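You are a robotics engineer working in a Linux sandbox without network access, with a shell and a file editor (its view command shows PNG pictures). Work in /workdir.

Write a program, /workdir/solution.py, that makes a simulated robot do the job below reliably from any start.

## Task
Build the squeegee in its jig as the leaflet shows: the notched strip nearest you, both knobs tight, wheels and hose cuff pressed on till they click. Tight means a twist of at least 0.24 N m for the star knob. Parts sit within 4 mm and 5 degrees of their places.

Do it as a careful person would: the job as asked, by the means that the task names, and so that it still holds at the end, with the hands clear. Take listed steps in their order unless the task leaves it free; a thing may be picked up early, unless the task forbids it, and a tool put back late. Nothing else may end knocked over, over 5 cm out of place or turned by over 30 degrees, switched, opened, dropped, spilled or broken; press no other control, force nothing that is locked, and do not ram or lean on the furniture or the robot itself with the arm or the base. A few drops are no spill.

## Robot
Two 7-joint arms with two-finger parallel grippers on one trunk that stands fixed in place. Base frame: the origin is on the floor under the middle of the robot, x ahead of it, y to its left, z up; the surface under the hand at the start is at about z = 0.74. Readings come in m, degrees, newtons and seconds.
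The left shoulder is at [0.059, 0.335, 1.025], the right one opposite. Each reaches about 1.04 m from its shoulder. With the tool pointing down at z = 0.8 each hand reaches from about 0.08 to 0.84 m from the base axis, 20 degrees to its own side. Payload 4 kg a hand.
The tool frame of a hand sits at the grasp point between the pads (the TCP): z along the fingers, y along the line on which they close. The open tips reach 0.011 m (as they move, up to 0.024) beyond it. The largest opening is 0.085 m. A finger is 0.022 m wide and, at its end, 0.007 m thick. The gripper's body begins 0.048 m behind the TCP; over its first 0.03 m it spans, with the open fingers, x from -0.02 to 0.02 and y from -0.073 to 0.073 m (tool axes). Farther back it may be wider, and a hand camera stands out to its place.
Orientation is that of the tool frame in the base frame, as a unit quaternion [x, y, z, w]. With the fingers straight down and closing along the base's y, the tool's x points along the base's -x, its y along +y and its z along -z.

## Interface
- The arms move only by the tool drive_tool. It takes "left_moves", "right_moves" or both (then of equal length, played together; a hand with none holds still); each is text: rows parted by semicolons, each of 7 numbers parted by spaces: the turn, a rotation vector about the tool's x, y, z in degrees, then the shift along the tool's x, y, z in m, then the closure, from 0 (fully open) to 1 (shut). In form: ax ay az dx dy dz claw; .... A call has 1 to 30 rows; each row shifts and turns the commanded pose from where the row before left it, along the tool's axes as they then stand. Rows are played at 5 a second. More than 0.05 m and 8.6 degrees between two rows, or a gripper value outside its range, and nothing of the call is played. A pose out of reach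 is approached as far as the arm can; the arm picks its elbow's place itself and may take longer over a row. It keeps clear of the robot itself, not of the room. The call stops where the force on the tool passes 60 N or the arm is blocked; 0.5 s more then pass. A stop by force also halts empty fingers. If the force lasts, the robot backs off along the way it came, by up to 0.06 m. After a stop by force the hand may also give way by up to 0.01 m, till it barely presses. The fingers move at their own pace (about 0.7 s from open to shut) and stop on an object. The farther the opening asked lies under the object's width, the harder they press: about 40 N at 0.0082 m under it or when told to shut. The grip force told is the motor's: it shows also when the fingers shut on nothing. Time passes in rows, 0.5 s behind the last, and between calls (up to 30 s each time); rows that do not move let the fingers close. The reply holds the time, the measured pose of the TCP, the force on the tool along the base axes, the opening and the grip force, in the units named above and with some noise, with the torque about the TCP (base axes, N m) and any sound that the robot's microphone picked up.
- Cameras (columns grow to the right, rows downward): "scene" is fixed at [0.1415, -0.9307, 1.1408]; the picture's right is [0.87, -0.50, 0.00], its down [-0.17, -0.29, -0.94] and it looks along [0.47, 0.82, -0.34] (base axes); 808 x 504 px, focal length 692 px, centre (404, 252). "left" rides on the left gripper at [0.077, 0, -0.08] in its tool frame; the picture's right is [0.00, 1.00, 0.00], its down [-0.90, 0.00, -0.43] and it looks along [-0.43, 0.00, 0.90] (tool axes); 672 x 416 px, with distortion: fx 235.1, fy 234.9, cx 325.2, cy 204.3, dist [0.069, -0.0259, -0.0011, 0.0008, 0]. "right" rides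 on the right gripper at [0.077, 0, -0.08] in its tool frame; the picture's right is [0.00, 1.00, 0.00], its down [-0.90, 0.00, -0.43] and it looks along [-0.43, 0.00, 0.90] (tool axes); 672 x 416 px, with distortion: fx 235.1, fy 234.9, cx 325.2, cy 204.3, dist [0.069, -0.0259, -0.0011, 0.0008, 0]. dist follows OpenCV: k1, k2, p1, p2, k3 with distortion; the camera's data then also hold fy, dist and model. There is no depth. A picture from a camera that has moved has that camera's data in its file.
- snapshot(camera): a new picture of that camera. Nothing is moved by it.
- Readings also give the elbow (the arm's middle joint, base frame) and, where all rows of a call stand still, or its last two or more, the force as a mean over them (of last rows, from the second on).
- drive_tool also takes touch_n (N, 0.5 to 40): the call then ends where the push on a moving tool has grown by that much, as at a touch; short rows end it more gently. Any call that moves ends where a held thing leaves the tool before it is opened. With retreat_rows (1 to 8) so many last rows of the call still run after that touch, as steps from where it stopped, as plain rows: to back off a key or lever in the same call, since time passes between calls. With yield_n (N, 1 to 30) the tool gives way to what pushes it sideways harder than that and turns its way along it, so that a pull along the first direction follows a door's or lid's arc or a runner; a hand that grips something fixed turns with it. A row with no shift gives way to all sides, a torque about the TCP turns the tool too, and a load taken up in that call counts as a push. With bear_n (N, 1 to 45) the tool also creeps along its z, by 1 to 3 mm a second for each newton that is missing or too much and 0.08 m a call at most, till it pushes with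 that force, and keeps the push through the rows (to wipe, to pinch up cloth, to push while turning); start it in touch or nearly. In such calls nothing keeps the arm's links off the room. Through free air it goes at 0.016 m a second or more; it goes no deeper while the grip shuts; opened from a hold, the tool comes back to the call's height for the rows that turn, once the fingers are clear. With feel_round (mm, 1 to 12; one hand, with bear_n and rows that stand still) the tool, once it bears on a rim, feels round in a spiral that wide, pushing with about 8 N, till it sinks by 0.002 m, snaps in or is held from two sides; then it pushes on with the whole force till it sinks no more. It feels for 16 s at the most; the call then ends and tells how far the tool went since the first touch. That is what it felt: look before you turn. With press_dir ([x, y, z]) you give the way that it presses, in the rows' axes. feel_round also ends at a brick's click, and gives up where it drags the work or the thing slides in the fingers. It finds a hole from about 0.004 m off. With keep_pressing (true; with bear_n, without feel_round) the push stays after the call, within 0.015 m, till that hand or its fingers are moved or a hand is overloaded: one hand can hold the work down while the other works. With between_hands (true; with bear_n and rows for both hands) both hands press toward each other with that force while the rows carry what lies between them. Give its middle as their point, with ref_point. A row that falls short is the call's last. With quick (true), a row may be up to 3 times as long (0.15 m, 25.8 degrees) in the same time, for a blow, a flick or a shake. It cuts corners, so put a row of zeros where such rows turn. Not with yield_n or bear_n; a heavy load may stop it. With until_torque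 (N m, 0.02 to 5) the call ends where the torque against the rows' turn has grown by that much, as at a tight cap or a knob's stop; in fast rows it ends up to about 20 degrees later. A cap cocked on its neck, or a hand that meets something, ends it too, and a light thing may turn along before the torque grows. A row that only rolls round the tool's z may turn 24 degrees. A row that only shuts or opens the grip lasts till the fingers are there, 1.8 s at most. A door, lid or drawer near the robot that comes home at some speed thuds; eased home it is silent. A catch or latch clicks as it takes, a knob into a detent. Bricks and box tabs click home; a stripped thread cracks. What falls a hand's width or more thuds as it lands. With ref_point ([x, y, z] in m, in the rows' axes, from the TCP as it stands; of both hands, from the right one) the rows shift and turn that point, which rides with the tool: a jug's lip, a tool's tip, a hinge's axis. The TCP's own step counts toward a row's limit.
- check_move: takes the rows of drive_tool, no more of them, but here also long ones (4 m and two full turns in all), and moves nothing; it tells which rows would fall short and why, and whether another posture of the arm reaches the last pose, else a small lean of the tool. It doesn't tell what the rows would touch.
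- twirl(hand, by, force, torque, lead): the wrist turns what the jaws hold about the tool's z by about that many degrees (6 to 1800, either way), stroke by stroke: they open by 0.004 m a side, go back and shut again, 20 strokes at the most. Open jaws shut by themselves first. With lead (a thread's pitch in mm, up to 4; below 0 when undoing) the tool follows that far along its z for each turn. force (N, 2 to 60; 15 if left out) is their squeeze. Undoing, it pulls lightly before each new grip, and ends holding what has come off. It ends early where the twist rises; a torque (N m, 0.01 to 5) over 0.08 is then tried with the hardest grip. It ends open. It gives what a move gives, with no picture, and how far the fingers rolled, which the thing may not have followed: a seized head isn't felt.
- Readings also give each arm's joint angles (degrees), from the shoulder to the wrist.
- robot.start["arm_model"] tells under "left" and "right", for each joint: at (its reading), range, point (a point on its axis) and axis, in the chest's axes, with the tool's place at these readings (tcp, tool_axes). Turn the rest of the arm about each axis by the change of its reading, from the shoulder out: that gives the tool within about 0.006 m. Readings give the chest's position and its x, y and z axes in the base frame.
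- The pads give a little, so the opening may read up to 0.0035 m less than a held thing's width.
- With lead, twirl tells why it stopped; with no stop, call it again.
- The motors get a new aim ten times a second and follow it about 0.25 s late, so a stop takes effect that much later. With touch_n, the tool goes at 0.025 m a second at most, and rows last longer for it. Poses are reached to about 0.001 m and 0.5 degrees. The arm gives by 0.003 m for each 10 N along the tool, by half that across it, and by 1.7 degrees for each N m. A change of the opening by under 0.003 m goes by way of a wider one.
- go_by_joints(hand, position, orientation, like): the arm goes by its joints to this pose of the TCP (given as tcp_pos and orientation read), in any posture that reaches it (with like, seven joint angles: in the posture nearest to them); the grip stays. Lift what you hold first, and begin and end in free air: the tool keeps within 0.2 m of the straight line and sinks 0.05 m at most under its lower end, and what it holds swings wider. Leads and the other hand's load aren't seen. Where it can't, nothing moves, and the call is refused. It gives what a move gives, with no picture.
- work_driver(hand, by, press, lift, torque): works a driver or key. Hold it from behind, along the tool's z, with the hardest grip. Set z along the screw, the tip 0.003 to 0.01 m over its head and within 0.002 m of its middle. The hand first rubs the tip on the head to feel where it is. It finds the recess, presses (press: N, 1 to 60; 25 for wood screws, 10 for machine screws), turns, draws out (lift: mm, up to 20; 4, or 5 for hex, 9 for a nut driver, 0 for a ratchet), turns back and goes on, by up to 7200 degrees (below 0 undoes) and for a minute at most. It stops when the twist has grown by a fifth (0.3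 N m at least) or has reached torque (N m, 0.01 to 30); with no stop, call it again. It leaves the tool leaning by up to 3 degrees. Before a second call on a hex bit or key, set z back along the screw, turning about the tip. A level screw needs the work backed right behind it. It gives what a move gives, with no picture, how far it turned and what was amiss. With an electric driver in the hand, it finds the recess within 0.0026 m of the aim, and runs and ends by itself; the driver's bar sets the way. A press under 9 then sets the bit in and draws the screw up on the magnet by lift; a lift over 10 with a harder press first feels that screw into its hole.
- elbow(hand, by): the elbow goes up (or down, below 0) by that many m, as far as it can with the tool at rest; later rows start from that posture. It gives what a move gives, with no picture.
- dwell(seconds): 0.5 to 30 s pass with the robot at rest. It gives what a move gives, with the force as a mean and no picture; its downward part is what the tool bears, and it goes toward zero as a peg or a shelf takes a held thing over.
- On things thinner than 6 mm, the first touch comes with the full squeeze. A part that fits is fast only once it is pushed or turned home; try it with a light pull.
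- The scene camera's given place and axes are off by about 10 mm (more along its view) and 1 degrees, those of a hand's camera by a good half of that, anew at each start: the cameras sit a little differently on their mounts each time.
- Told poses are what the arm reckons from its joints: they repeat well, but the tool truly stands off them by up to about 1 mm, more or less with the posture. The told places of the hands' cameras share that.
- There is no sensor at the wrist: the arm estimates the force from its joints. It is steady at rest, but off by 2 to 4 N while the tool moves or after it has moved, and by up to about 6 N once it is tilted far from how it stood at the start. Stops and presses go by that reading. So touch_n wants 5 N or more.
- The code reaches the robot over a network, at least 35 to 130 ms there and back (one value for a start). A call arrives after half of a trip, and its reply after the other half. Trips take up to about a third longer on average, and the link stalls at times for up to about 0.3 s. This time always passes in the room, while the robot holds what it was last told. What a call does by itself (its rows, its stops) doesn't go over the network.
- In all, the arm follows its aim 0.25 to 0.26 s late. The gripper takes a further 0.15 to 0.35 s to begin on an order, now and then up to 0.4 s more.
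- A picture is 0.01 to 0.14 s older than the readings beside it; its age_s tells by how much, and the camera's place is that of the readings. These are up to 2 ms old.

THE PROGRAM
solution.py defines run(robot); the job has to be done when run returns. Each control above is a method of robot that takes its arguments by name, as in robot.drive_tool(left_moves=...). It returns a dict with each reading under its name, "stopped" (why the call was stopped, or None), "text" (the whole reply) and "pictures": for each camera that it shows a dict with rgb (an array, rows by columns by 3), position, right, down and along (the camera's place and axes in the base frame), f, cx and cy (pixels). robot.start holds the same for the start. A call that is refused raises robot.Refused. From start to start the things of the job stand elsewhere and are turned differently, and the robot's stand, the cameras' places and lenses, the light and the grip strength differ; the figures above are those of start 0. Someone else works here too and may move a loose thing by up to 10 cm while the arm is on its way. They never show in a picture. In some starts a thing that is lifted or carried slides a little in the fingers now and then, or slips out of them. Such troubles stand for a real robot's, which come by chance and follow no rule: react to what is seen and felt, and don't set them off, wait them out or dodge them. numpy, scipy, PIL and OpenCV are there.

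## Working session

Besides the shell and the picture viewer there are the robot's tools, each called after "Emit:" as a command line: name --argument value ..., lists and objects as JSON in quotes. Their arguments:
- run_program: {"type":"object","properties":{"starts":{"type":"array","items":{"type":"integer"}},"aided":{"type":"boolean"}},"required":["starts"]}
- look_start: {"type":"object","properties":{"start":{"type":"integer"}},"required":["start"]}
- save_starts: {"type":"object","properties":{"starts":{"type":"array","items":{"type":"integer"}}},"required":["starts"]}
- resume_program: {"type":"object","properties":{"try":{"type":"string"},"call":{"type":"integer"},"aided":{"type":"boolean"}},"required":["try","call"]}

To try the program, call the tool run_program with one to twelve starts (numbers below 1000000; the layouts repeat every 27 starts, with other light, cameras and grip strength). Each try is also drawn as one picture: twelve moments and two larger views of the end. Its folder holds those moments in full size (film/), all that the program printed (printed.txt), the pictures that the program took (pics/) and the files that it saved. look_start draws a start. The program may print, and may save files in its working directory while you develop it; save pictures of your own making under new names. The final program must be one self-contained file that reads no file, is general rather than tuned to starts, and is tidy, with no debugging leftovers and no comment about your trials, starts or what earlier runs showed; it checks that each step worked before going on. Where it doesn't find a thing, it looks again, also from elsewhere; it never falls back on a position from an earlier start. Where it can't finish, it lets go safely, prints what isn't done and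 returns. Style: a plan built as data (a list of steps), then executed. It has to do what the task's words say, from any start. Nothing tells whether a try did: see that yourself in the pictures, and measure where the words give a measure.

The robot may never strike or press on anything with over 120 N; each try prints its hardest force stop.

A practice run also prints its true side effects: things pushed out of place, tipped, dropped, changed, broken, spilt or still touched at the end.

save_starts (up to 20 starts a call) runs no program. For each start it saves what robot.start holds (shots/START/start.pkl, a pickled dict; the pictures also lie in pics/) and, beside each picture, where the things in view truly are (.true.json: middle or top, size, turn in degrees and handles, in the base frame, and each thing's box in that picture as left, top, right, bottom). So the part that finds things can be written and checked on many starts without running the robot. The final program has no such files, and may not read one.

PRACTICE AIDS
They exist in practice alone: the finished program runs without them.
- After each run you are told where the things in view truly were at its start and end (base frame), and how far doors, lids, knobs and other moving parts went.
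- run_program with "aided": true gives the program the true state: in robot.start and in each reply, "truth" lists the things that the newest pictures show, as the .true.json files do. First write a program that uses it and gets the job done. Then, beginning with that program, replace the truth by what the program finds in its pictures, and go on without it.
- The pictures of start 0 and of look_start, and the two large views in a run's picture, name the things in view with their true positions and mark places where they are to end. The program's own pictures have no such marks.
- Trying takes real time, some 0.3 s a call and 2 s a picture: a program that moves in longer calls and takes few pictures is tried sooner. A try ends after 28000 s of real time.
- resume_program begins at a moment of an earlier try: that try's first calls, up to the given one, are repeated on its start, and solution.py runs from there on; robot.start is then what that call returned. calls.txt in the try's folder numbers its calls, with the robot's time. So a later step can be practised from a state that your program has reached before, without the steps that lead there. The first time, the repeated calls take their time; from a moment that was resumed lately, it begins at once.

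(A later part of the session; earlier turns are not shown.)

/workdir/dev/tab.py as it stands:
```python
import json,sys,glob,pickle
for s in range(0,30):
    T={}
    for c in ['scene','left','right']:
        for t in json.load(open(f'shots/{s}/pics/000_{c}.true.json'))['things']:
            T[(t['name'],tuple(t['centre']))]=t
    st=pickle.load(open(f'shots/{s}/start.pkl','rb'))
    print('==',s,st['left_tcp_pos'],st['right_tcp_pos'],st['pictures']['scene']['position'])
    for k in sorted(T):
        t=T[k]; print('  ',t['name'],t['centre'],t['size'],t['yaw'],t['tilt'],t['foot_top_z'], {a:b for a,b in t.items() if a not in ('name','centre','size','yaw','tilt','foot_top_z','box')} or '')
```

```bash
cd /workdir; python3 dev/tab.py | tail -n +188; cat > dev/mont.py <<'E'
import sys,cv2,numpy as np
def mont(files,cols,out,scale=1.0,labels=None):
    ims=[cv2.imread(f) if isinstance(f,str) else f for f in files]
    h=max(i.shape[0] for i in ims); w=max(i.shape[1] for i in ims)
    rows=(len(ims)+cols-1)//cols
    M=np.zeros((rows*h,cols*w,3),np.uint8)
    for k,i in enumerate(ims):
        M[k//cols*h:k//cols*h+i.shape[0],k%cols*w:k%cols*w+i.shape[1]]=i
        if labels: cv2.putText(M,str(labels[k]),(k%cols*w+5,k//cols*h+25),0,0.8,(0,255,255),2)
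    if scale!=1: M=cv2.resize(M,None,fx=scale,fy=scale,interpolation=cv2.INTER_AREA if scale<1 else cv2.INTER_CUBIC)
    cv2.imwrite(out,M)
if __name__=='__main__':
    mont(sys.argv[4:],int(sys.argv[1]),sys.argv[3],float(sys.argv[2]),[f.split('/')[-1][:-4] for f in sys.argv[4:]])
E
python3 -c "
import sys; sys.path.insert(0,'dev')
from mont import mont
for j in range(3):
    r=range(j*9,j*9+9)
    mont([f'shots/{s}/pics/000_scene.png' for s in r],3,f'dev/m{j}.png',0.8,list(r))
"
```

```text
   bumper wheel [0.391, -0.331, 0.747] [0.044, 0.044, 0.014] -17.0 0 [0.74, 0.754] 
   hose cuff [0.35, 0.482, 0.762] [0.041, 0.041, 0.044] 39.0 0 [0.74, 0.784] 
   notched rubber strip [0.575, 0.144, 0.767] [0.3, 0.028, 0.043] -101.0 0 [0.746, 0.789] 
   plain rubber strip [0.495, 0.323, 0.767] [0.3, 0.028, 0.043] 0.0 0 [0.746, 0.789] 
   squeegee cover [0.588, -0.214, 0.755] [0.31, 0.073, 0.031] -112.0 0 [0.74, 0.771] 
   squeegee frame [0.404, 0.008, 0.758] [0.4, 0.086, 0.036] -81.0 0 [0.74, 0.776] 
   star knob [0.4, -0.492, 0.751] [0.032, 0.033, 0.023] -148.0 0 [0.74, 0.763] 
   star knob [0.584, -0.443, 0.751] [0.032, 0.033, 0.023] -142.0 0 [0.74, 0.763] 
   strip rack [0.495, 0.299, 0.752] [0.21, 0.104, 0.024] 0.0 0 [0.74, 0.764] 
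== 17 [0.4359, 0.3981, 1.0796] [0.3736, -0.0429, 1.0389] [0.0825 0.9225 1.2719]
   bumper wheel [0.439, -0.296, 0.747] [0.044, 0.044, 0.014] -115.0 0 [0.74, 0.754] 
   bumper wheel [0.463, -0.405, 0.747] [0.044, 0.044, 0.014] 102.0 0 [0.74, 0.754] 
   hose cuff [0.442, 0.583, 0.762] [0.041, 0.041, 0.044] 172.0 0 [0.74, 0.784] 
   notched rubber strip [0.638, 0.237, 0.766] [0.3, 0.028, 0.043] 90.0 9 [0.74, 0.792] 
   plain rubber strip [0.514, 0.461, 0.767] [0.3, 0.028, 0.043] 11.0 0 [0.746, 0.789] 
   squeegee cover [0.529, -0.2, 0.755] [0.31, 0.073, 0.031] 177.0 0 [0.74, 0.771] 
   squeegee frame [0.474, 0.072, 0.758] [0.4, 0.086, 0.036] -93.0 0 [0.74, 0.776] 
   star knob [0.379, -0.073, 0.751] [0.032, 0.033, 0.023] 2.0 0 [0.74, 0.763] 
   star knob [0.589, -0.395, 0.751] [0.032, 0.033, 0.023] -2.0 0 [0.74, 0.763] 
   strip rack [0.518, 0.438, 0.752] [0.21, 0.104, 0.024] 11.0 0 [0.74, 0.764] 
== 18 [0.4843, 0.2467, 1.0309] [0.5239, -0.2622, 1.0042] [0.3358 0.8418 1.1853]
   bumper wheel [0.469, -0.539, 0.747] [0.044, 0.044, 0.014] 3.0 0 [0.74, 0.754] 
   bumper wheel [0.661, -0.15, 0.747] [0.044, 0.044, 0.014] -28.0 0 [0.74, 0.754] 
   hose cuff [0.394, 0.392, 0.762] [0.041, 0.041, 0.044] 160.0 0 [0.74, 0.784] 
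   leaflet [0.83, -0.078, 0.873] [0.42, 0.193, 0.265] -97.0 0 [0.74, 1.005] 
   notched rubber strip [0.507, 0.251, 0.767] [0.3, 0.028, 0.043] 4.0 0 [0.746, 0.789] 
   plain rubber strip [0.504, 0.305, 0.767] [0.3, 0.028, 0.043] 4.0 0 [0.746, 0.789] 
   squeegee cover [0.493, -0.334, 0.755] [0.31, 0.073, 0.031] -174.0 0 [0.74, 0.771] 
   squeegee frame [0.403, 0.0, 0.758] [0.4, 0.086, 0.036] -104.0 0 [0.74, 0.776] 
   star knob [0.485, -0.47, 0.751] [0.032, 0.033, 0.023] 177.0 0 [0.74, 0.763] 
   star knob [0.538, -0.531, 0.751] [0.032, 0.033, 0.023] -124.0 0 [0.74, 0.763] 
   strip rack [0.505, 0.281, 0.752] [0.21, 0.104, 0.024] 4.0 0 [0.74, 0.764] 
== 19 [0.5119, 0.1817, 0.995] [0.4683, -0.2754, 1.0612] [0.2065 0.8607 1.1745]
   bumper wheel [0.647, -0.408, 0.747] [0.044, 0.044, 0.014] 18.0 0 [0.74, 0.754] 
   bumper wheel [0.726, -0.33, 0.747] [0.044, 0.044, 0.014] -78.0 0 [0.74, 0.754] 
   hose cuff [0.394, 0.385, 0.762] [0.041, 0.041, 0.044] -22.0 0 [0.74, 0.784] 
   leaflet [0.836, 0.029, 0.873] [0.42, 0.193, 0.265] -87.0 0 [0.74, 1.005] 
   notched rubber strip [0.686, 0.188, 0.761] [0.3, 0.028, 0.043] -89.0 0 [0.74, 0.783] 
   plain rubber strip [0.615, 0.095, 0.767] [0.3, 0.028, 0.043] 89.0 0 [0.746, 0.789] 
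   squeegee cover [0.543, -0.227, 0.755] [0.31, 0.073, 0.031] 180.0 0 [0.74, 0.771] 
   squeegee frame [0.412, 0.031, 0.758] [0.4, 0.086, 0.036] -94.0 0 [0.74, 0.776] 
   star knob [0.422, -0.363, 0.751] [0.032, 0.033, 0.023] 65.0 0 [0.74, 0.763] 
   star knob [0.551, -0.343, 0.751] [0.032, 0.033, 0.023] -66.0 0 [0.74, 0.763] 
   strip rack [0.545, 0.349, 0.752] [0.21, 0.104, 0.024] 0.0 0 [0.74, 0.764] 
== 20 [0.4231, 0.1807, 1.0807] [0.4959, -0.224, 1.0224] [ 0.2886 -0.9238  1.1326]
   bumper wheel [0.626, -0.355, 0.747] [0.044, 0.044, 0.014] 171.0 0 [0.74, 0.754] 
   bumper wheel [0.76, -0.365, 0.747] [0.044, 0.044, 0.014] -36.0 0 [0.74, 0.754] 
   hose cuff [0.411, 0.494, 0.762] [0.041, 0.041, 0.044] 28.0 0 [0.74, 0.784] 
   notched rubber strip [0.669, 0.184, 0.753] [0.3, 0.028, 0.043] -63.0 85 [0.733, 0.773] 
   plain rubber strip [0.538, 0.387, 0.767] [0.3, 0.028, 0.043] 6.0 0 [0.746, 0.789] 
   squeegee cover [0.529, -0.244, 0.755] [0.31, 0.073, 0.031] 177.0 0 [0.74, 0.771] 
   squeegee frame [0.467, 0.024, 0.758] [0.4, 0.086, 0.036] -98.0 0 [0.74, 0.776] 
   star knob [0.38, -0.372, 0.751] [0.032, 0.033, 0.023] 53.0 0 [0.74, 0.763] 
   star knob [0.644, -0.041, 0.751] [0.032, 0.033, 0.023] -112.0 0 [0.74, 0.763] 
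   strip rack [0.541, 0.364, 0.752] [0.21, 0.104, 0.024] 6.0 0 [0.74, 0.764] 
== 21 [0.4326, 0.1574, 1.0911] [0.4108, -0.207, 1.0986] [ 0.097  -0.8844  1.0939]
   bumper wheel [0.669, -0.106, 0.747] [0.044, 0.044, 0.014] -73.0 0 [0.74, 0.754] 
   bumper wheel [0.734, -0.311, 0.747] [0.044, 0.044, 0.014] -11.0 0 [0.74, 0.754] 
   hose cuff [0.505, 0.408, 0.762] [0.041, 0.041, 0.044] -4.0 0 [0.74, 0.784] 
   notched rubber strip [0.53, 0.205, 0.767] [0.3, 0.028, 0.043] -3.0 0 [0.746, 0.789] 
   plain rubber strip [0.533, 0.259, 0.767] [0.3, 0.028, 0.043] -3.0 0 [0.746, 0.789] 
   squeegee cover [0.486, -0.327, 0.755] [0.31, 0.073, 0.031] 0.0 0 [0.74, 0.771] 
   squeegee frame [0.454, -0.063, 0.758] [0.4, 0.086, 0.036] -90.0 0 [0.74, 0.776] 
   star knob [0.426, -0.46, 0.751] [0.032, 0.033, 0.023] 165.0 0 [0.74, 0.763] 
   star knob [0.519, -0.41, 0.751] [0.032, 0.033, 0.023] -153.0 0 [0.74, 0.763] 
   strip rack [0.532, 0.236, 0.752] [0.21, 0.104, 0.024] -3.0 0 [0.74, 0.764] 
== 22 [0.4368, 0.1433, 1.0649] [0.4895, -0.2362, 1.0657] [-0.3304 -1.1583  1.1721]
   bumper wheel [0.531, -0.147, 0.747] [0.044, 0.044, 0.014] -159.0 0 [0.74, 0.754] 
   bumper wheel [0.615, -0.567, 0.747] [0.044, 0.044, 0.014] 50.0 0 [0.74, 0.754] 
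   hose cuff [0.637, 0.466, 0.762] [0.041, 0.041, 0.044] 15.0 0 [0.74, 0.784] 
   notched rubber strip [0.361, 0.006, 0.761] [0.3, 0.028, 0.043] 89.0 0 [0.74, 0.783] 
   plain rubber strip [0.582, 0.258, 0.767] [0.3, 0.028, 0.043] -12.0 0 [0.746, 0.789] 
   squeegee cover [0.603, -0.367, 0.755] [0.31, 0.073, 0.031] -176.0 0 [0.74, 0.771] 
   squeegee frame [0.438, -0.06, 0.758] [0.4, 0.086, 0.036] -90.0 0 [0.74, 0.776] 
   star knob [0.377, -0.52, 0.751] [0.032, 0.033, 0.023] 119.0 0 [0.74, 0.763] 
   star knob [0.502, -0.564, 0.751] [0.032, 0.033, 0.023] -95.0 0 [0.74, 0.763] 
   strip rack [0.577, 0.235, 0.752] [0.21, 0.104, 0.024] -12.0 0 [0.74, 0.764] 
== 23 [0.403, 0.2219, 1.091] [0.4531, -0.0775, 1.0752] [0.0536 0.8403 1.1678]
   bumper wheel [0.537, -0.362, 0.747] [0.044, 0.044, 0.014] 24.0 0 [0.74, 0.754] 
   bumper wheel [0.714, -0.362, 0.747] [0.044, 0.044, 0.014] 33.0 0 [0.74, 0.754] 
   hose cuff [0.426, 0.433, 0.762] [0.041, 0.041, 0.044] 49.0 0 [0.74, 0.784] 
   notched rubber strip [0.627, 0.343, 0.753] [0.3, 0.028, 0.043] -8.0 85 [0.737, 0.769] 
   plain rubber strip [0.644, 0.472, 0.767] [0.3, 0.028, 0.043] -11.0 0 [0.746, 0.789] 
   squeegee cover [0.659, -0.227, 0.755] [0.31, 0.073, 0.031] 172.0 0 [0.74, 0.771] 
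   squeegee frame [0.467, 0.084, 0.758] [0.4, 0.086, 0.036] -104.0 0 [0.74, 0.776] 
   star knob [0.374, -0.336, 0.751] [0.032, 0.033, 0.023] 96.0 0 [0.74, 0.763] 
   star knob [0.634, -0.064, 0.751] [0.032, 0.033, 0.023] 104.0 0 [0.74, 0.763] 
== 24 [0.4455, 0.115, 1.0736] [0.4806, -0.2541, 1.0707] [ 0.0266 -0.9246  1.3191]
   bumper wheel [0.442, -0.481, 0.747] [0.044, 0.044, 0.014] -160.0 0 [0.74, 0.754] 
   bumper wheel [0.713, -0.555, 0.747] [0.044, 0.044, 0.014] -153.0 0 [0.74, 0.754] 
   hose cuff [0.599, 0.439, 0.762] [0.041, 0.041, 0.044] -79.0 0 [0.74, 0.784] 
   notched rubber strip [0.716, 0.185, 0.767] [0.3, 0.028, 0.043] 7.0 0 [0.746, 0.789] 
   plain rubber strip [0.709, 0.239, 0.767] [0.3, 0.028, 0.043] 7.0 0 [0.746, 0.789] 
   squeegee cover [0.576, -0.398, 0.755] [0.31, 0.073, 0.031] 179.0 0 [0.74, 0.771] 
   squeegee frame [0.472, -0.136, 0.758] [0.4, 0.086, 0.036] 97.0 0 [0.74, 0.776] 
   star knob [0.463, -0.568, 0.751] [0.032, 0.033, 0.023] 177.0 0 [0.74, 0.763] 
   star knob [0.566, -0.551, 0.751] [0.032, 0.033, 0.023] 135.0 0 [0.74, 0.763] 
   strip rack [0.712, 0.215, 0.752] [0.21, 0.104, 0.024] 7.0 0 [0.74, 0.764] 
== 25 [0.5077, 0.1933, 1.038] [0.4835, -0.2484, 1.0676] [ 0.3841 -0.9943  1.175 ]
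   bumper wheel [0.497, -0.486, 0.747] [0.044, 0.044, 0.014] 71.0 0 [0.74, 0.754] 
   bumper wheel [0.8, -0.128, 0.747] [0.044, 0.044, 0.014] -104.0 0 [0.74, 0.754] 
   hose cuff [0.743, 0.099, 0.762] [0.041, 0.041, 0.044] 176.0 0 [0.74, 0.784] 
   notched rubber strip [0.619, 0.049, 0.761] [0.3, 0.028, 0.043] -90.0 0 [0.74, 0.783] 
   plain rubber strip [0.642, 0.315, 0.767] [0.3, 0.028, 0.043] 3.0 0 [0.746, 0.789] 
   squeegee cover [0.645, -0.329, 0.755] [0.31, 0.073, 0.031] 172.0 0 [0.74, 0.771] 
   squeegee frame [0.538, -0.052, 0.758] [0.4, 0.086, 0.036] -91.0 0 [0.74, 0.776] 
   star knob [0.689, -0.441, 0.751] [0.032, 0.033, 0.023] -18.0 0 [0.74, 0.763] 
   star knob [0.862, -0.36, 0.751] [0.032, 0.033, 0.023] -107.0 0 [0.74, 0.763] 
   strip rack [0.643, 0.291, 0.752] [0.21, 0.104, 0.024] 3.0 0 [0.74, 0.764] 
== 26 [0.5172, 0.317, 1.0118] [0.4242, -0.1777, 1.0935] [ 0.3276 -0.8574  1.1721]
   bumper wheel [0.476, -0.313, 0.747] [0.044, 0.044, 0.014] 97.0 0 [0.74, 0.754] 
   bumper wheel [0.844, -0.269, 0.747] [0.044, 0.044, 0.014] 3.0 0 [0.74, 0.754] 
   hose cuff [0.715, 0.272, 0.762] [0.041, 0.041, 0.044] -120.0 0 [0.74, 0.784] 
   notched rubber strip [0.553, 0.47, 0.761] [0.3, 0.028, 0.043] 12.0 0 [0.74, 0.783] 
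   plain rubber strip [0.62, 0.616, 0.761] [0.3, 0.028, 0.043] 165.0 0 [0.74, 0.783] 
   squeegee cover [0.585, -0.198, 0.755] [0.31, 0.073, 0.031] -179.0 0 [0.74, 0.771] 
   squeegee frame [0.52, 0.093, 0.758] [0.4, 0.086, 0.036] -98.0 0 [0.74, 0.776] 
   star knob [0.724, -0.41, 0.751] [0.032, 0.033, 0.023] -116.0 0 [0.74, 0.763] 
   star knob [0.895, -0.152, 0.751] [0.032, 0.033, 0.023] 158.0 0 [0.74, 0.763] 
   strip rack [0.595, 0.399, 0.752] [0.21, 0.104, 0.024] 0.0 0 [0.74, 0.764] 
== 27 [0.4252, 0.1751, 1.0964] [0.4329, -0.1544, 1.0682] [ 0.0603 -0.8467  1.2647]
   bumper wheel [0.495, -0.476, 0.747] [0.044, 0.044, 0.014] -94.0 0 [0.74, 0.754] 
   bumper wheel [0.655, -0.531, 0.747] [0.044, 0.044, 0.014] 150.0 0 [0.74, 0.754] 
   hose cuff [0.625, 0.423, 0.762] [0.041, 0.041, 0.044] -50.0 0 [0.74, 0.784] 
   notched rubber strip [0.628, 0.247, 0.767] [0.3, 0.028, 0.043] -1.0 0 [0.746, 0.789] 
   plain rubber strip [0.629, 0.301, 0.767] [0.3, 0.028, 0.043] -1.0 0 [0.746, 0.789] 
   squeegee cover [0.706, -0.366, 0.755] [0.31, 0.073, 0.031] 177.0 0 [0.74, 0.771] 
   squeegee frame [0.561, -0.02, 0.758] [0.4, 0.086, 0.036] -88.0 0 [0.74, 0.776] 
   star knob [0.478, -0.163, 0.751] [0.032, 0.033, 0.023] 83.0 0 [0.74, 0.763] 
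   star knob [0.513, -0.412, 0.751] [0.032, 0.033, 0.023] -2.0 0 [0.74, 0.763] 
   strip rack [0.629, 0.278, 0.752] [0.21, 0.104, 0.024] -1.0 0 [0.74, 0.764] 
== 28 [0.5104, 0.1868, 1.0331] [0.4817, -0.2524, 1.0353] [0.1591 0.9926 1.0911]
   bumper wheel [0.452, -0.363, 0.747] [0.044, 0.044, 0.014] -106.0 0 [0.74, 0.754] 
   bumper wheel [0.74, -0.229, 0.747] [0.044, 0.044, 0.014] 105.0 0 [0.74, 0.754] 
   hose cuff [0.672, 0.136, 0.762] [0.041, 0.041, 0.044] 56.0 0 [0.74, 0.784] 
   leaflet [0.857, 0.14, 0.873] [0.42, 0.193, 0.265] -86.0 0 [0.74, 1.005] 
   notched rubber strip [0.535, 0.493, 0.761] [0.3, 0.028, 0.043] 157.0 0 [0.74, 0.783] 
   plain rubber strip [0.521, 0.367, 0.767] [0.3, 0.028, 0.043] -3.0 0 [0.746, 0.789] 
   squeegee cover [0.537, -0.239, 0.755] [0.31, 0.073, 0.031] 175.0 0 [0.74, 0.771] 
   squeegee frame [0.464, 0.053, 0.758] [0.4, 0.086, 0.036] -74.0 0 [0.74, 0.776] 
   star knob [0.577, -0.411, 0.751] [0.032, 0.033, 0.023] 120.0 0 [0.74, 0.763] 
   star knob [0.814, -0.373, 0.751] [0.032, 0.033, 0.023] -10.0 0 [0.74, 0.763] 
   strip rack [0.52, 0.343, 0.752] [0.21, 0.104, 0.024] -3.0 0 [0.74, 0.764] 
== 29 [0.5002, 0.2134, 1.006] [0.4285, -0.1664, 1.0845] [0.0656 0.7749 1.1172]
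   bumper wheel [0.447, -0.507, 0.747] [0.044, 0.044, 0.014] -114.0 0 [0.74, 0.754] 
   bumper wheel [0.808, -0.358, 0.747] [0.044, 0.044, 0.014] 42.0 0 [0.74, 0.754] 
   hose cuff [0.598, 0.377, 0.762] [0.041, 0.041, 0.044] -106.0 0 [0.74, 0.784] 
   leaflet [0.83, -0.012, 0.873] [0.42, 0.193, 0.265] -98.0 0 [0.74, 1.005] 
   notched rubber strip [0.649, 0.062, 0.753] [0.3, 0.028, 0.043] -110.0 85 [0.734, 0.772] 
   plain rubber strip [0.456, 0.294, 0.767] [0.3, 0.028, 0.043] 1.0 0 [0.746, 0.789] 
   squeegee cover [0.547, -0.378, 0.755] [0.31, 0.073, 0.031] -167.0 0 [0.74, 0.771] 
   squeegee frame [0.373, -0.084, 0.758] [0.4, 0.086, 0.036] 89.0 0 [0.74, 0.776] 
   star knob [0.611, -0.192, 0.751] [0.032, 0.033, 0.023] 177.0 0 [0.74, 0.763] 
   star knob [0.618, -0.536, 0.751] [0.032, 0.033, 0.023] 65.0 0 [0.74, 0.763] 
   strip rack [0.456, 0.271, 0.752] [0.21, 0.104, 0.024] 1.0 0 [0.74, 0.764] 
```

View /workdir/dev/m0.png

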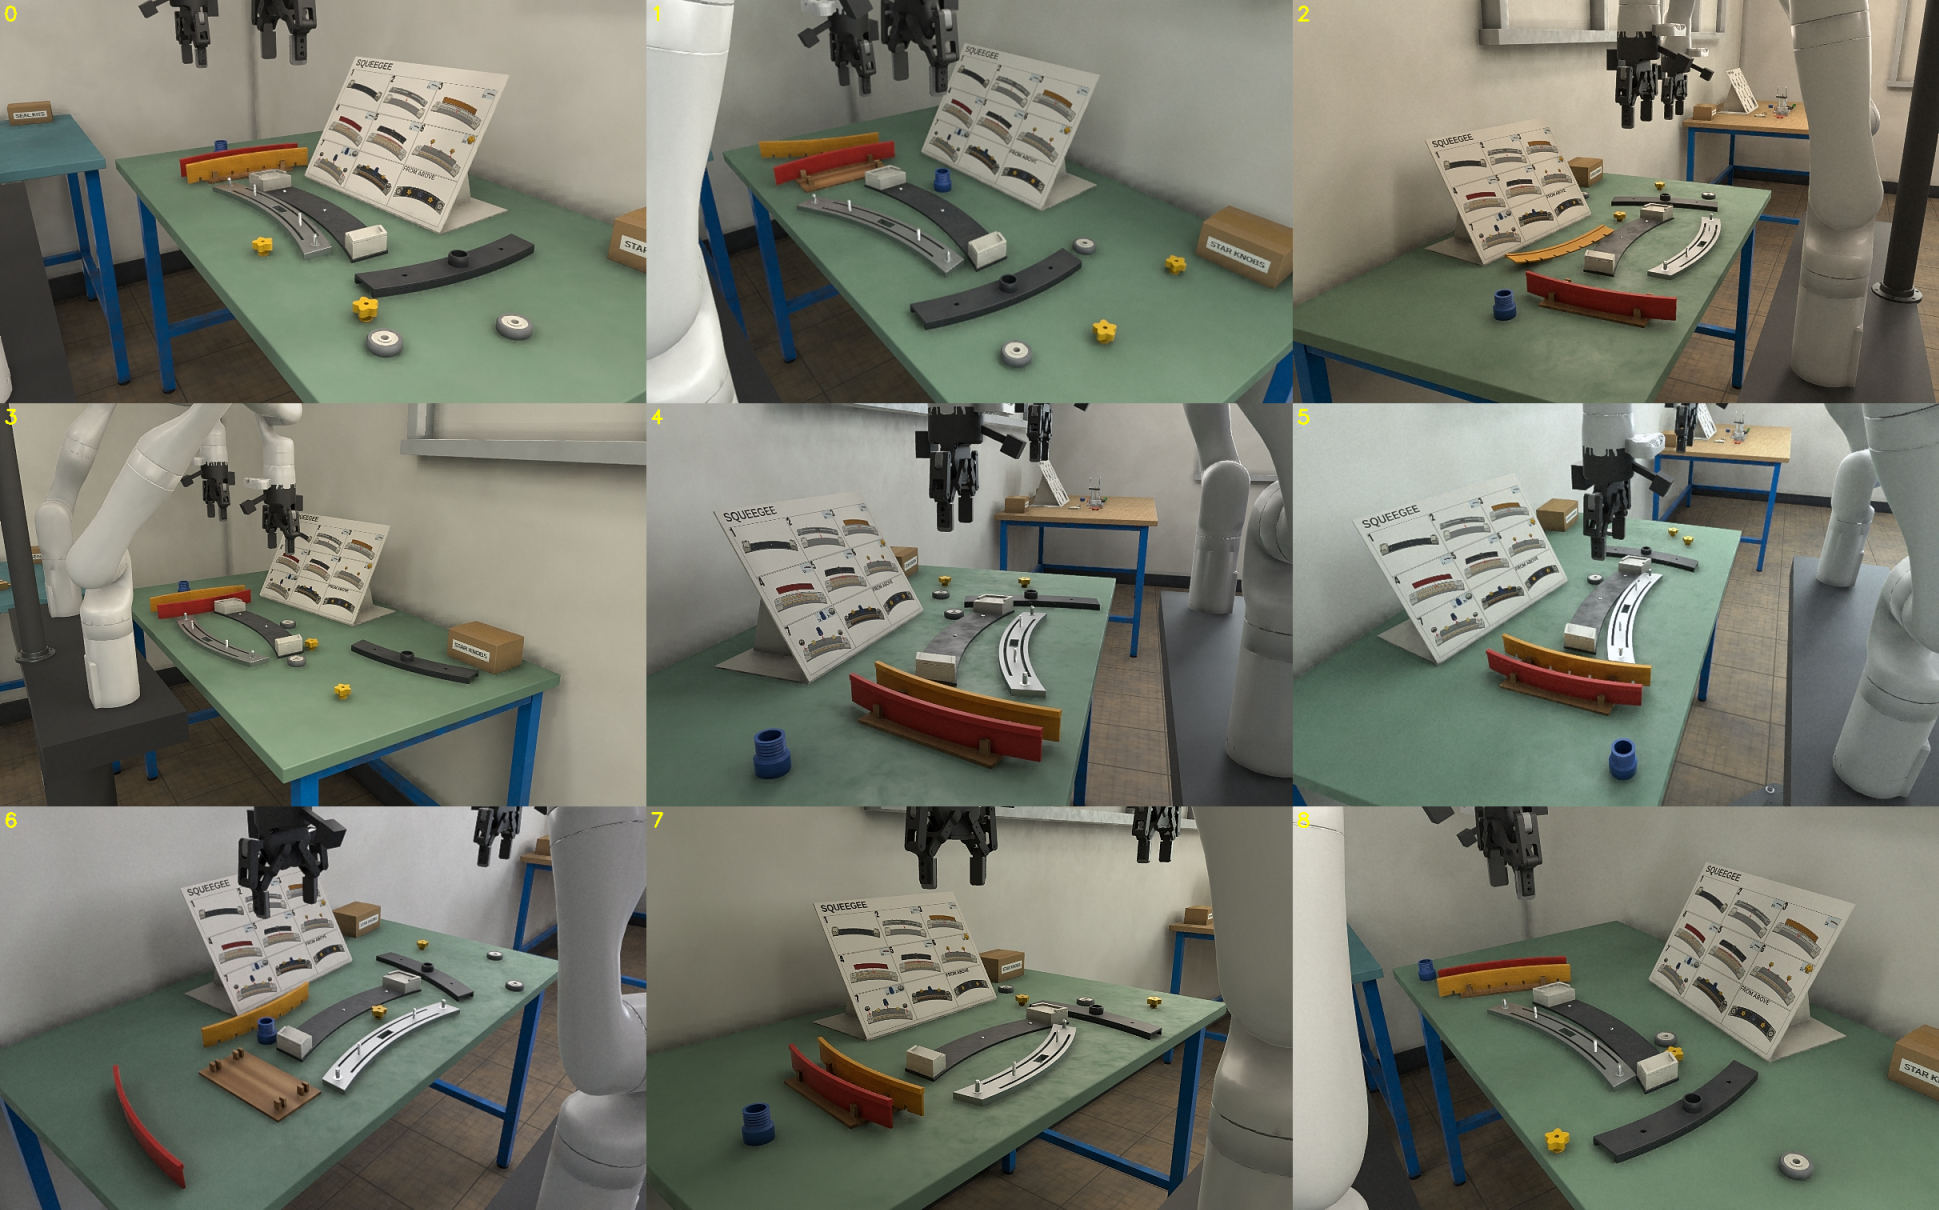

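View /workdir/dev/m1.png

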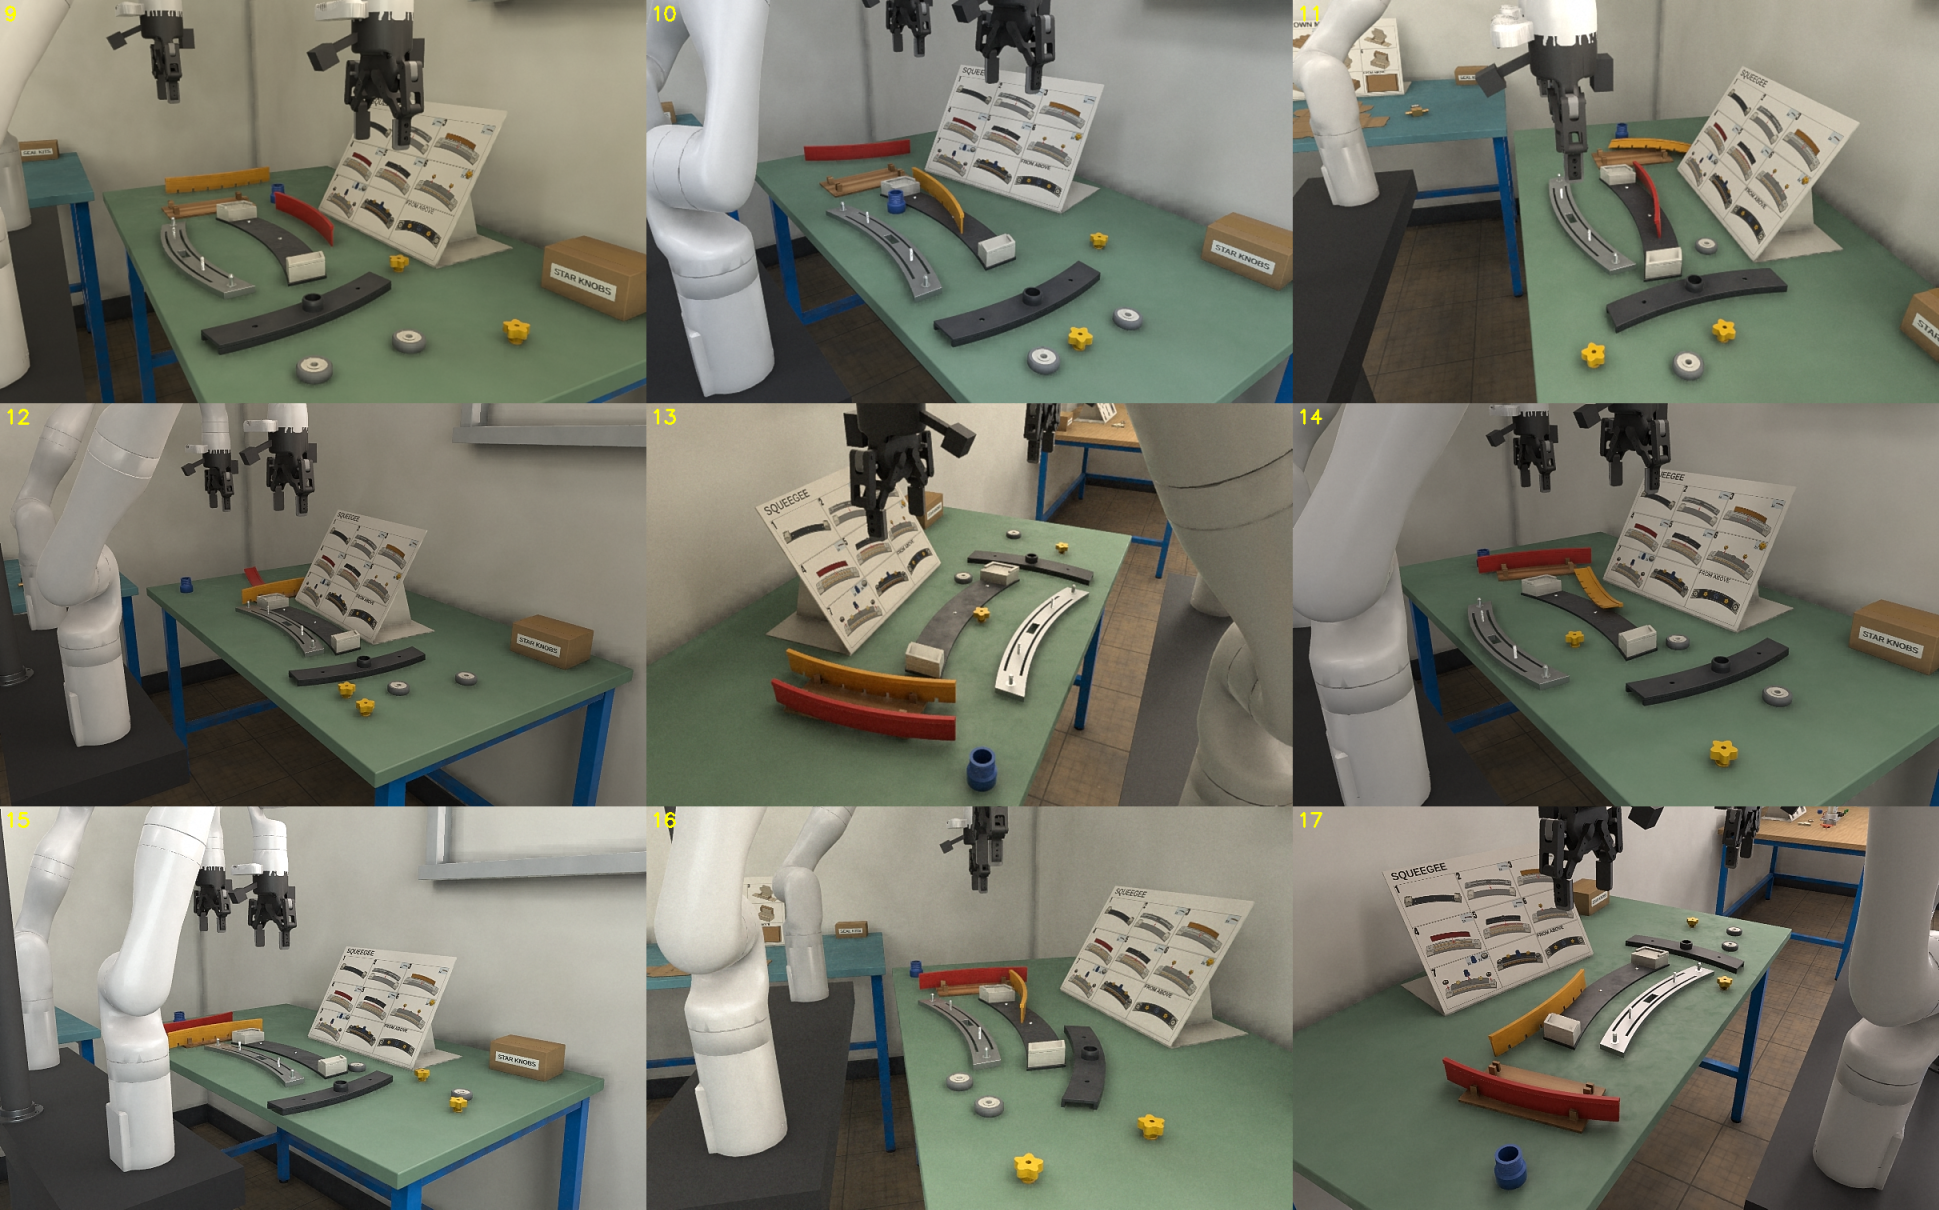

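View /workdir/dev/m2.png

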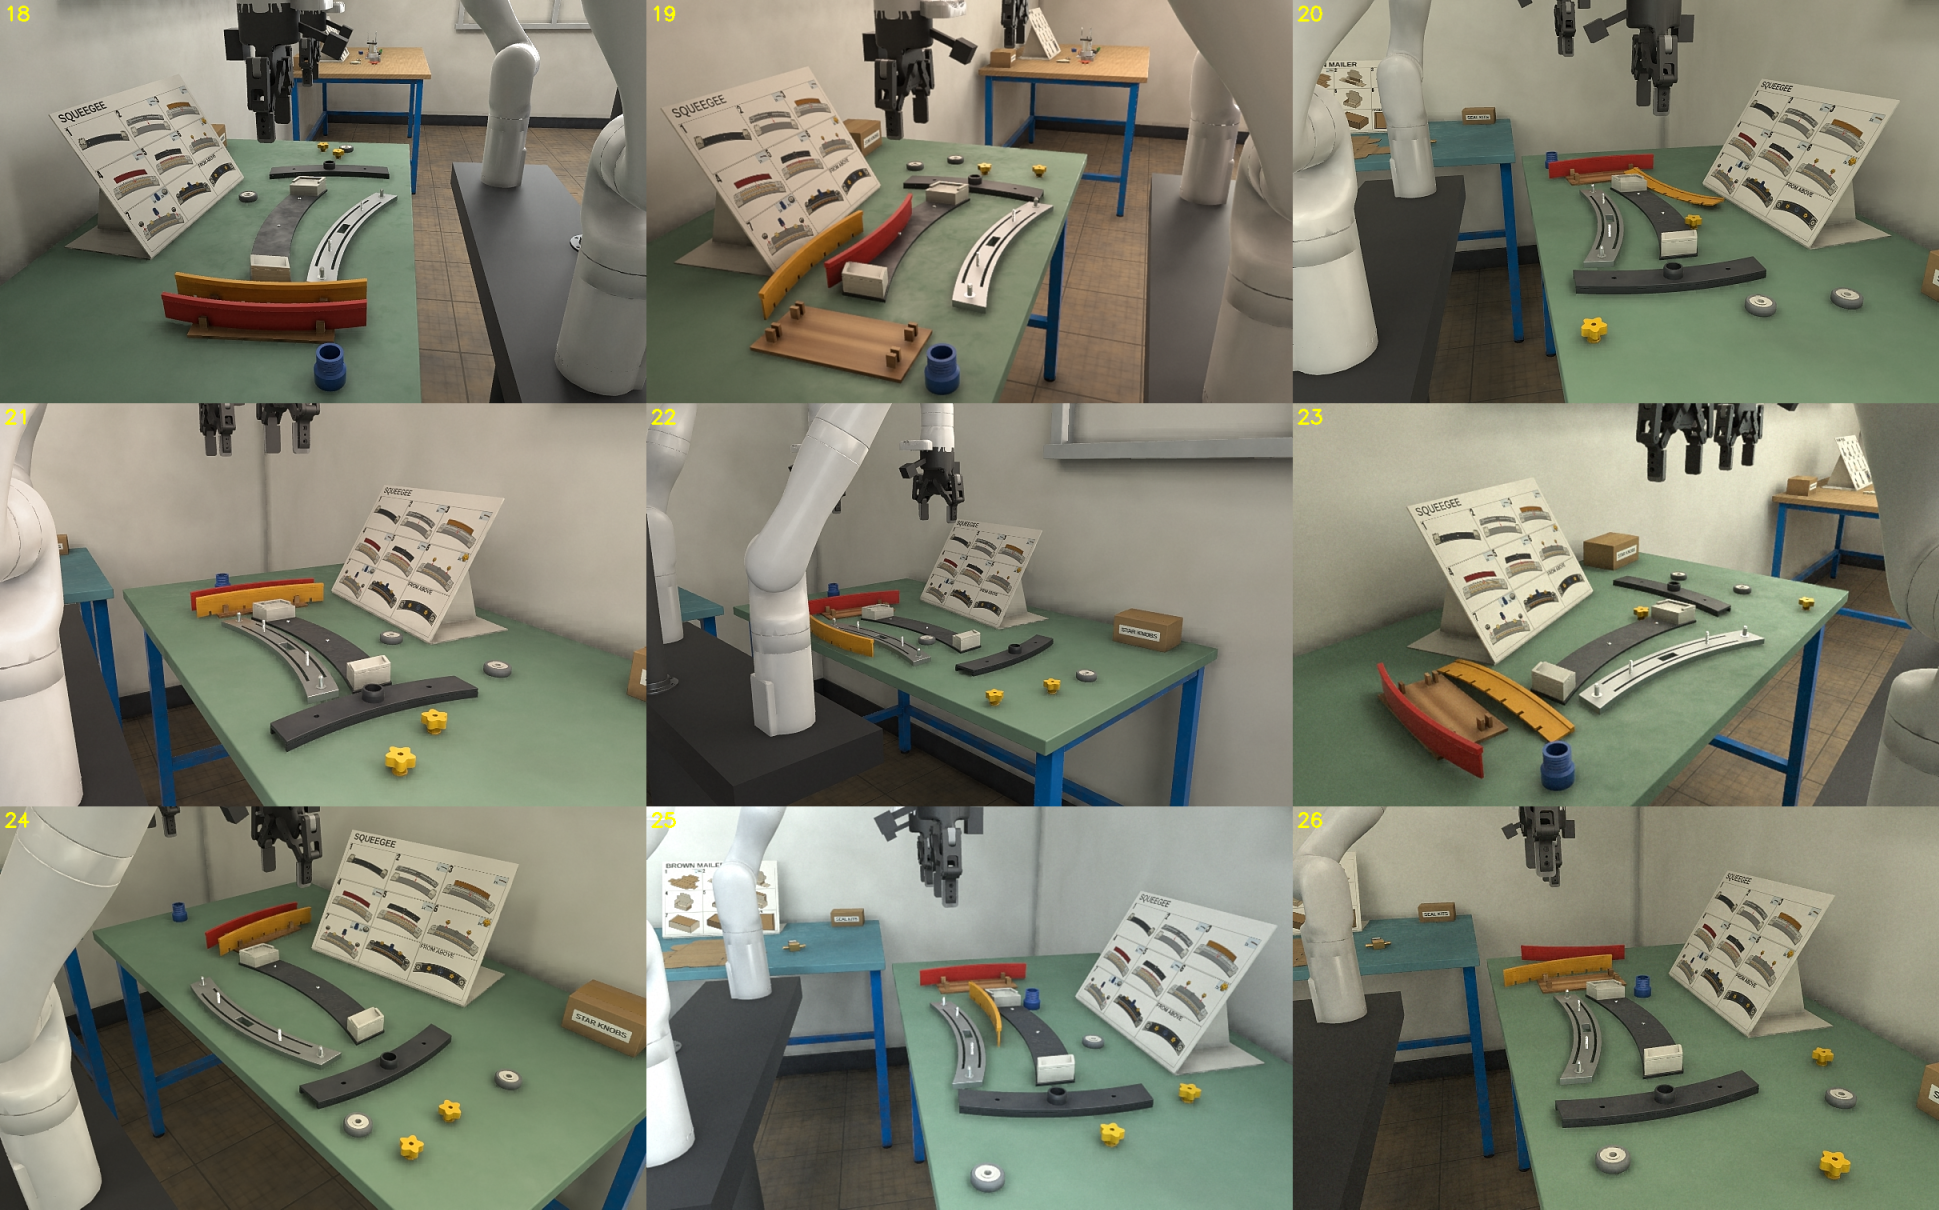

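```bash
cd /workdir; cat > dev/base.py <<'E'
import numpy as np, cv2, pickle, time
from scipy.spatial.transform import Rotation as Rot
np.set_printoptions(precision=4,suppress=True,linewidth=160)
DOWN=np.diag([-1.,1.,-1.])
def Rz(d): return Rot.from_euler('z',d,degrees=True).as_matrix()
def Ry(d): return Rot.from_euler('y',d,degrees=True).as_matrix()
def Rx(d): return Rot.from_euler('x',d,degrees=True).as_matrix()
CAM=np.array([0.077,0,-0.08])
class B:
    def __init__(s,robot):
        s.r=robot; s.last=robot.start; s.claw={'left':0.,'right':0.}; s.n=0
    def pose(s,h):
        return np.array(s.last[h+'_tcp_pos']),Rot.from_quat(s.last[h+'_orientation']).as_matrix()
    def rows(s,p,R,p1,R1,claw,step=0.04,ang=8.0):
        rv=Rot.from_matrix(R.T@R1).as_rotvec(degrees=True)
        n=max(1,int(np.ceil(max(np.linalg.norm(p1-p)/step,np.linalg.norm(rv)/ang))))
        out=[]
        for i in range(n):
            Ri=R@Rot.from_rotvec(rv*i/n,degrees=True).as_matrix()
            out.append(list(rv/n)+list(Ri.T@(p1-p)/n)+[claw])
        return out
    def drive(s,h,rows,**k):
        for i in range(0,len(rows),30):
            s.last=s.r.drive_tool(**{h+'_moves':'; '.join(' '.join('%.5f'%v for v in r) for r in rows[i:i+30])},**k)
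            if s.last['stopped']: print('STOP',s.last['stopped']); break
        return s.last
    def move(s,h,p1,R1=None,claw=None,step=0.04,**k):
        p,R=s.pose(h)
        if R1 is None: R1=R
        if claw is not None: s.claw[h]=claw
        p1=np.array(p1,float)
        s.drive(h,s.rows(p,R,p1,R1,s.claw[h],step),**k)
        p,R=s.pose(h)
        print('move',h,p1,'err',(p-p1)*1000,Rot.from_matrix(R1.T@R).as_rotvec(degrees=True),'t',s.last['t'],'F',s.last[h+'_contact_force'],'J',s.last[h+'_joint angles'])
        return s.last
    def grip(s,h,c):
        s.claw[h]=c
        s.drive(h,[[0]*6+[c]]); print('grip',c,s.last[h+'_gripper_width'],s.last[h+'_grasp_force'])
    def snap(s,h,name=None):
        r=s.r.snapshot(camera=h); pic=r['pictures'][h]
        s.n+=1
        pickle.dump(r,open('snap_%03d_%s.pkl'%(s.n,name or h),'wb'))
        return pic
E
cat > dev/e1.py <<'E'
def run(robot):
    b=B(robot)
    c=np.array([0.857,0.14,0.873]); yaw=4
    h='left'
    b.move('right',[0.4,-0.35,1.05])
    print(b.last['text']); print(b.last.keys(), b.last['pictures'].keys())
    R=Rz(yaw)@Ry(-32)@DOWN
    look=R@np.array([-0.43,0,0.9])
    up=-R@np.array([-0.9,0,-0.43])
    side=R[:,1]
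    face=c+np.array([-0.02,0,0])
    p=face-look*0.26-R@CAM
    b.move(h,p,R); b.snap(h)
    for v in (0.06,-0.03):
      for u in (0.13,0,-0.13):
        p=face-look*0.16+side*u+up*(v+0.02)-R@CAM
        b.move(h,p,R); b.snap(h)
E
cat dev/base.py dev/e1.py > solution.py
```

```text
(no output)
```

Emit:
run_program --starts '[1]' --aided true

```text
start 1: the program ran to its end; ended at 15 s after 15 calls; force stops 0; side effects: none; picture: runs/004_start1/film.png
truly, at the start (base frame, m): squeegee frame middle [0.464, 0.053, 0.758], turned -74.0 degrees; notched rubber strip middle [0.535, 0.493, 0.761], turned 157.0 degrees; plain rubber strip middle [0.521, 0.367, 0.767], turned -3.0 degrees; squeegee cover middle [0.537, -0.239, 0.755], turned 175.0 degrees; star knob middle [0.577, -0.411, 0.751], turned 120.0 degrees; star knob middle [0.814, -0.373, 0.751], turned -10.0 degrees; bumper wheel middle [0.74, -0.229, 0.747], turned 105.0 degrees; bumper wheel middle [0.452, -0.363, 0.747], turned -106.0 degrees; hose cuff middle [0.672, 0.136, 0.762], turned 56.0 degrees; strip rack middle [0.52, 0.343, 0.752], turned -3.0 degrees; leaflet middle [0.857, 0.14, 0.873], turned -86.0 degrees
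truly, at the end (base frame, m): squeegee frame middle [0.464, 0.053, 0.758], turned -74.0 degrees; notched rubber strip middle [0.535, 0.493, 0.761], turned 157.0 degrees; plain rubber strip middle [0.521, 0.367, 0.767], turned -3.0 degrees; squeegee cover middle [0.537, -0.239, 0.755], turned 175.0 degrees; star knob middle [0.577, -0.411, 0.751], turned 120.0 degrees; star knob middle [0.814, -0.373, 0.751], turned -10.0 degrees; bumper wheel middle [0.74, -0.229, 0.747], turned 105.0 degrees; bumper wheel middle [0.452, -0.363, 0.747], turned -106.0 degrees; hose cuff middle [0.672, 0.136, 0.762], turned 56.0 degrees; leaflet middle [0.857, 0.14, 0.873], turned -86.0 degrees
5  1.05] err [-0.6 -0.6  0.7] [-0.1146  0.      0.0001] t 1.8 F [-1.6, 3.3, -0.5] J [-47.8, 9.3, -50.8, 99.2, 7.3, 74.9, 175.5]
t: 1.8
left_tcp_pos: [0.5066, 0.1963, 0.9917]
left_orientation: [-0.001, 1.0, 0.0, -0.001]
left_contact_force: [1.1, 1.4, -0.8]
left_moment: [-0.26, 0.06, 0.12]
left_gripper_width: 0.0853
left_grasp_force: 0.0
left_joint angles: [-8.2, 29.2, -39.0, 85.1, 18.8, 72.5, 146.9]
left_elbow: [0.2591, 0.3649, 1.3942]
right_tcp_pos: [0.3994, -0.3506, 1.0507]
right_orientation: [0.0, 1.0, 0.002, 0.001]
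right_contact_force: [-1.6, 3.3, -0.5]
right_moment: [-0.43, -0.11, 0.14]
right_gripper_width: 0.0853
right_grasp_force: 0.0
right_joint angles: [-47.8, 9.3, -50.8, 99.2, 7.3, 74.9, 175.5]
right_elbow: [0.0969, -0.3819, 1.4411]
right joints allow a turn about the tool's z of: [350.0, 0.0]
chest position: [0.0002, 0.0002, 1.0247]
chest axes: [[1.0, 0.0, 0.0], [0.0, 1.0, 0.0], [0.0, 0.0, 1.0]]
dict_keys(['stopped', 'text', 't', 'left_tcp_pos', 'left_orientation', 'left_contact_force', 'left_moment', 'left_gripper_width', 'left_grasp_force', 'left_joint angles', 'left_elbow', 'right_tcp_pos', 'right_orientation', 'right_contact_force', 'right_moment', 'right_gripper_width', 'right_grasp_force', 'right_joint angles', 'right_elbow', "right joints allow a turn about the tool's z of", 'chest position', 'chest axes', 'truth', 'pictures']) dict_keys([])
move left [0.7262 0.1322 0.9852] err [-0.151  -0.8487  0.4418] [ 0.2286 -0.0753  0.1161] t 3.8 F [3.7, 1.0, 0.7] J [8.8, 39.3, -25.3, 74.1, 43.3, 47.2, 127.1]
move left [0.7583 0.2648 0.8643] err [-0.4106 -0.0149 -0.0934] [ 0.2286 -0.0753  0.1161] t 5.6 F [3.8, -0.1, 0.5] J [-3.8, 46.7, -20.7, 83.9, 49.9, 26.9, 129.2]
move left [0.7674 0.1351 0.8643] err [ 0.6211  1.6684 -0.7934] [-0.6045  0.3793 -0.2368] t 7.1 F [4.0, 0.6, 0.3] J [11.3, 51.4, -18.7, 72.6, 49.1, 37.1, 121.1]
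move left [0.7764 0.0054 0.8643] err [ 0.0527 -1.6483 -0.3934] [ 0.0907 -0.1881  0.0364] t 8.8 F [3.6, -0.1, 2.1] J [23.9, 59.6, -19.1, 54.3, 47.5, 48.2, 119.4]
move left [0.8064 0.2682 0.94  ] err [0.2228 0.0239 0.8637] [ 0.2324 -0.1854  0.115 ] t 11.7 F [3.9, -1.0, 0.6] J [-6.6, 48.1, -28.7, 67.1, 42.0, 41.9, 143.2]
move left [0.8154 0.1385 0.94  ] err [0.2544 1.2072 0.2637] [-0.2816  0.1633  0.0282] t 13.2 F [4.9, -0.4, 0.8] J [8.8, 53.1, -25.3, 55.0, 43.4, 50.8, 135.4]
move left [0.8245 0.0088 0.94  ] err [ 0.4861 -0.6094 -0.2363] [-0.2777  0.0532  0.0271] t 14.8 F [4.7, 0.8, 1.0] J [24.0, 64.6, -23.5, 28.9, 43.0, 64.7, 135.6]
```

```bash
cd /workdir; ls runs/004_start1 runs/004_start1/pics; cat runs/004_start1/calls.txt | cut -c1-200 | head -20; python3 dev/mont.py 3 1.0 dev/m.png $(ls runs/004_start1/pics/*left.png | tail -6)
```

```text
runs/004_start1:
calls.txt
film
film.png
pics
printed.txt
snap_001_left.pkl
snap_002_left.pkl
snap_003_left.pkl
snap_004_left.pkl
snap_005_left.pkl
snap_006_left.pkl
snap_007_left.pkl
solution.py

runs/004_start1/pics:
000_left.json
000_left.png
000_right.json
000_right.png
000_scene.json
000_scene.png
003_left.json
003_left.png
006_left.json
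006_left.png
008_left.json
008_left.png
010_left.json
010_left.png
013_left.json
013_left.png
015_left.json
015_left.png
017_left.json
017_left.png
1 1.8 s drive_tool
2 3.8 s drive_tool
3 3.9 s snapshot
4 5.6 s drive_tool
5 5.7 s snapshot
6 7.1 s drive_tool
7 7.2 s snapshot
8 8.8 s drive_tool
9 8.9 s snapshot
10 11.7 s drive_tool
11 11.8 s snapshot
12 13.2 s drive_tool
13 13.3 s snapshot
14 14.8 s drive_tool
15 14.9 s snapshot
```

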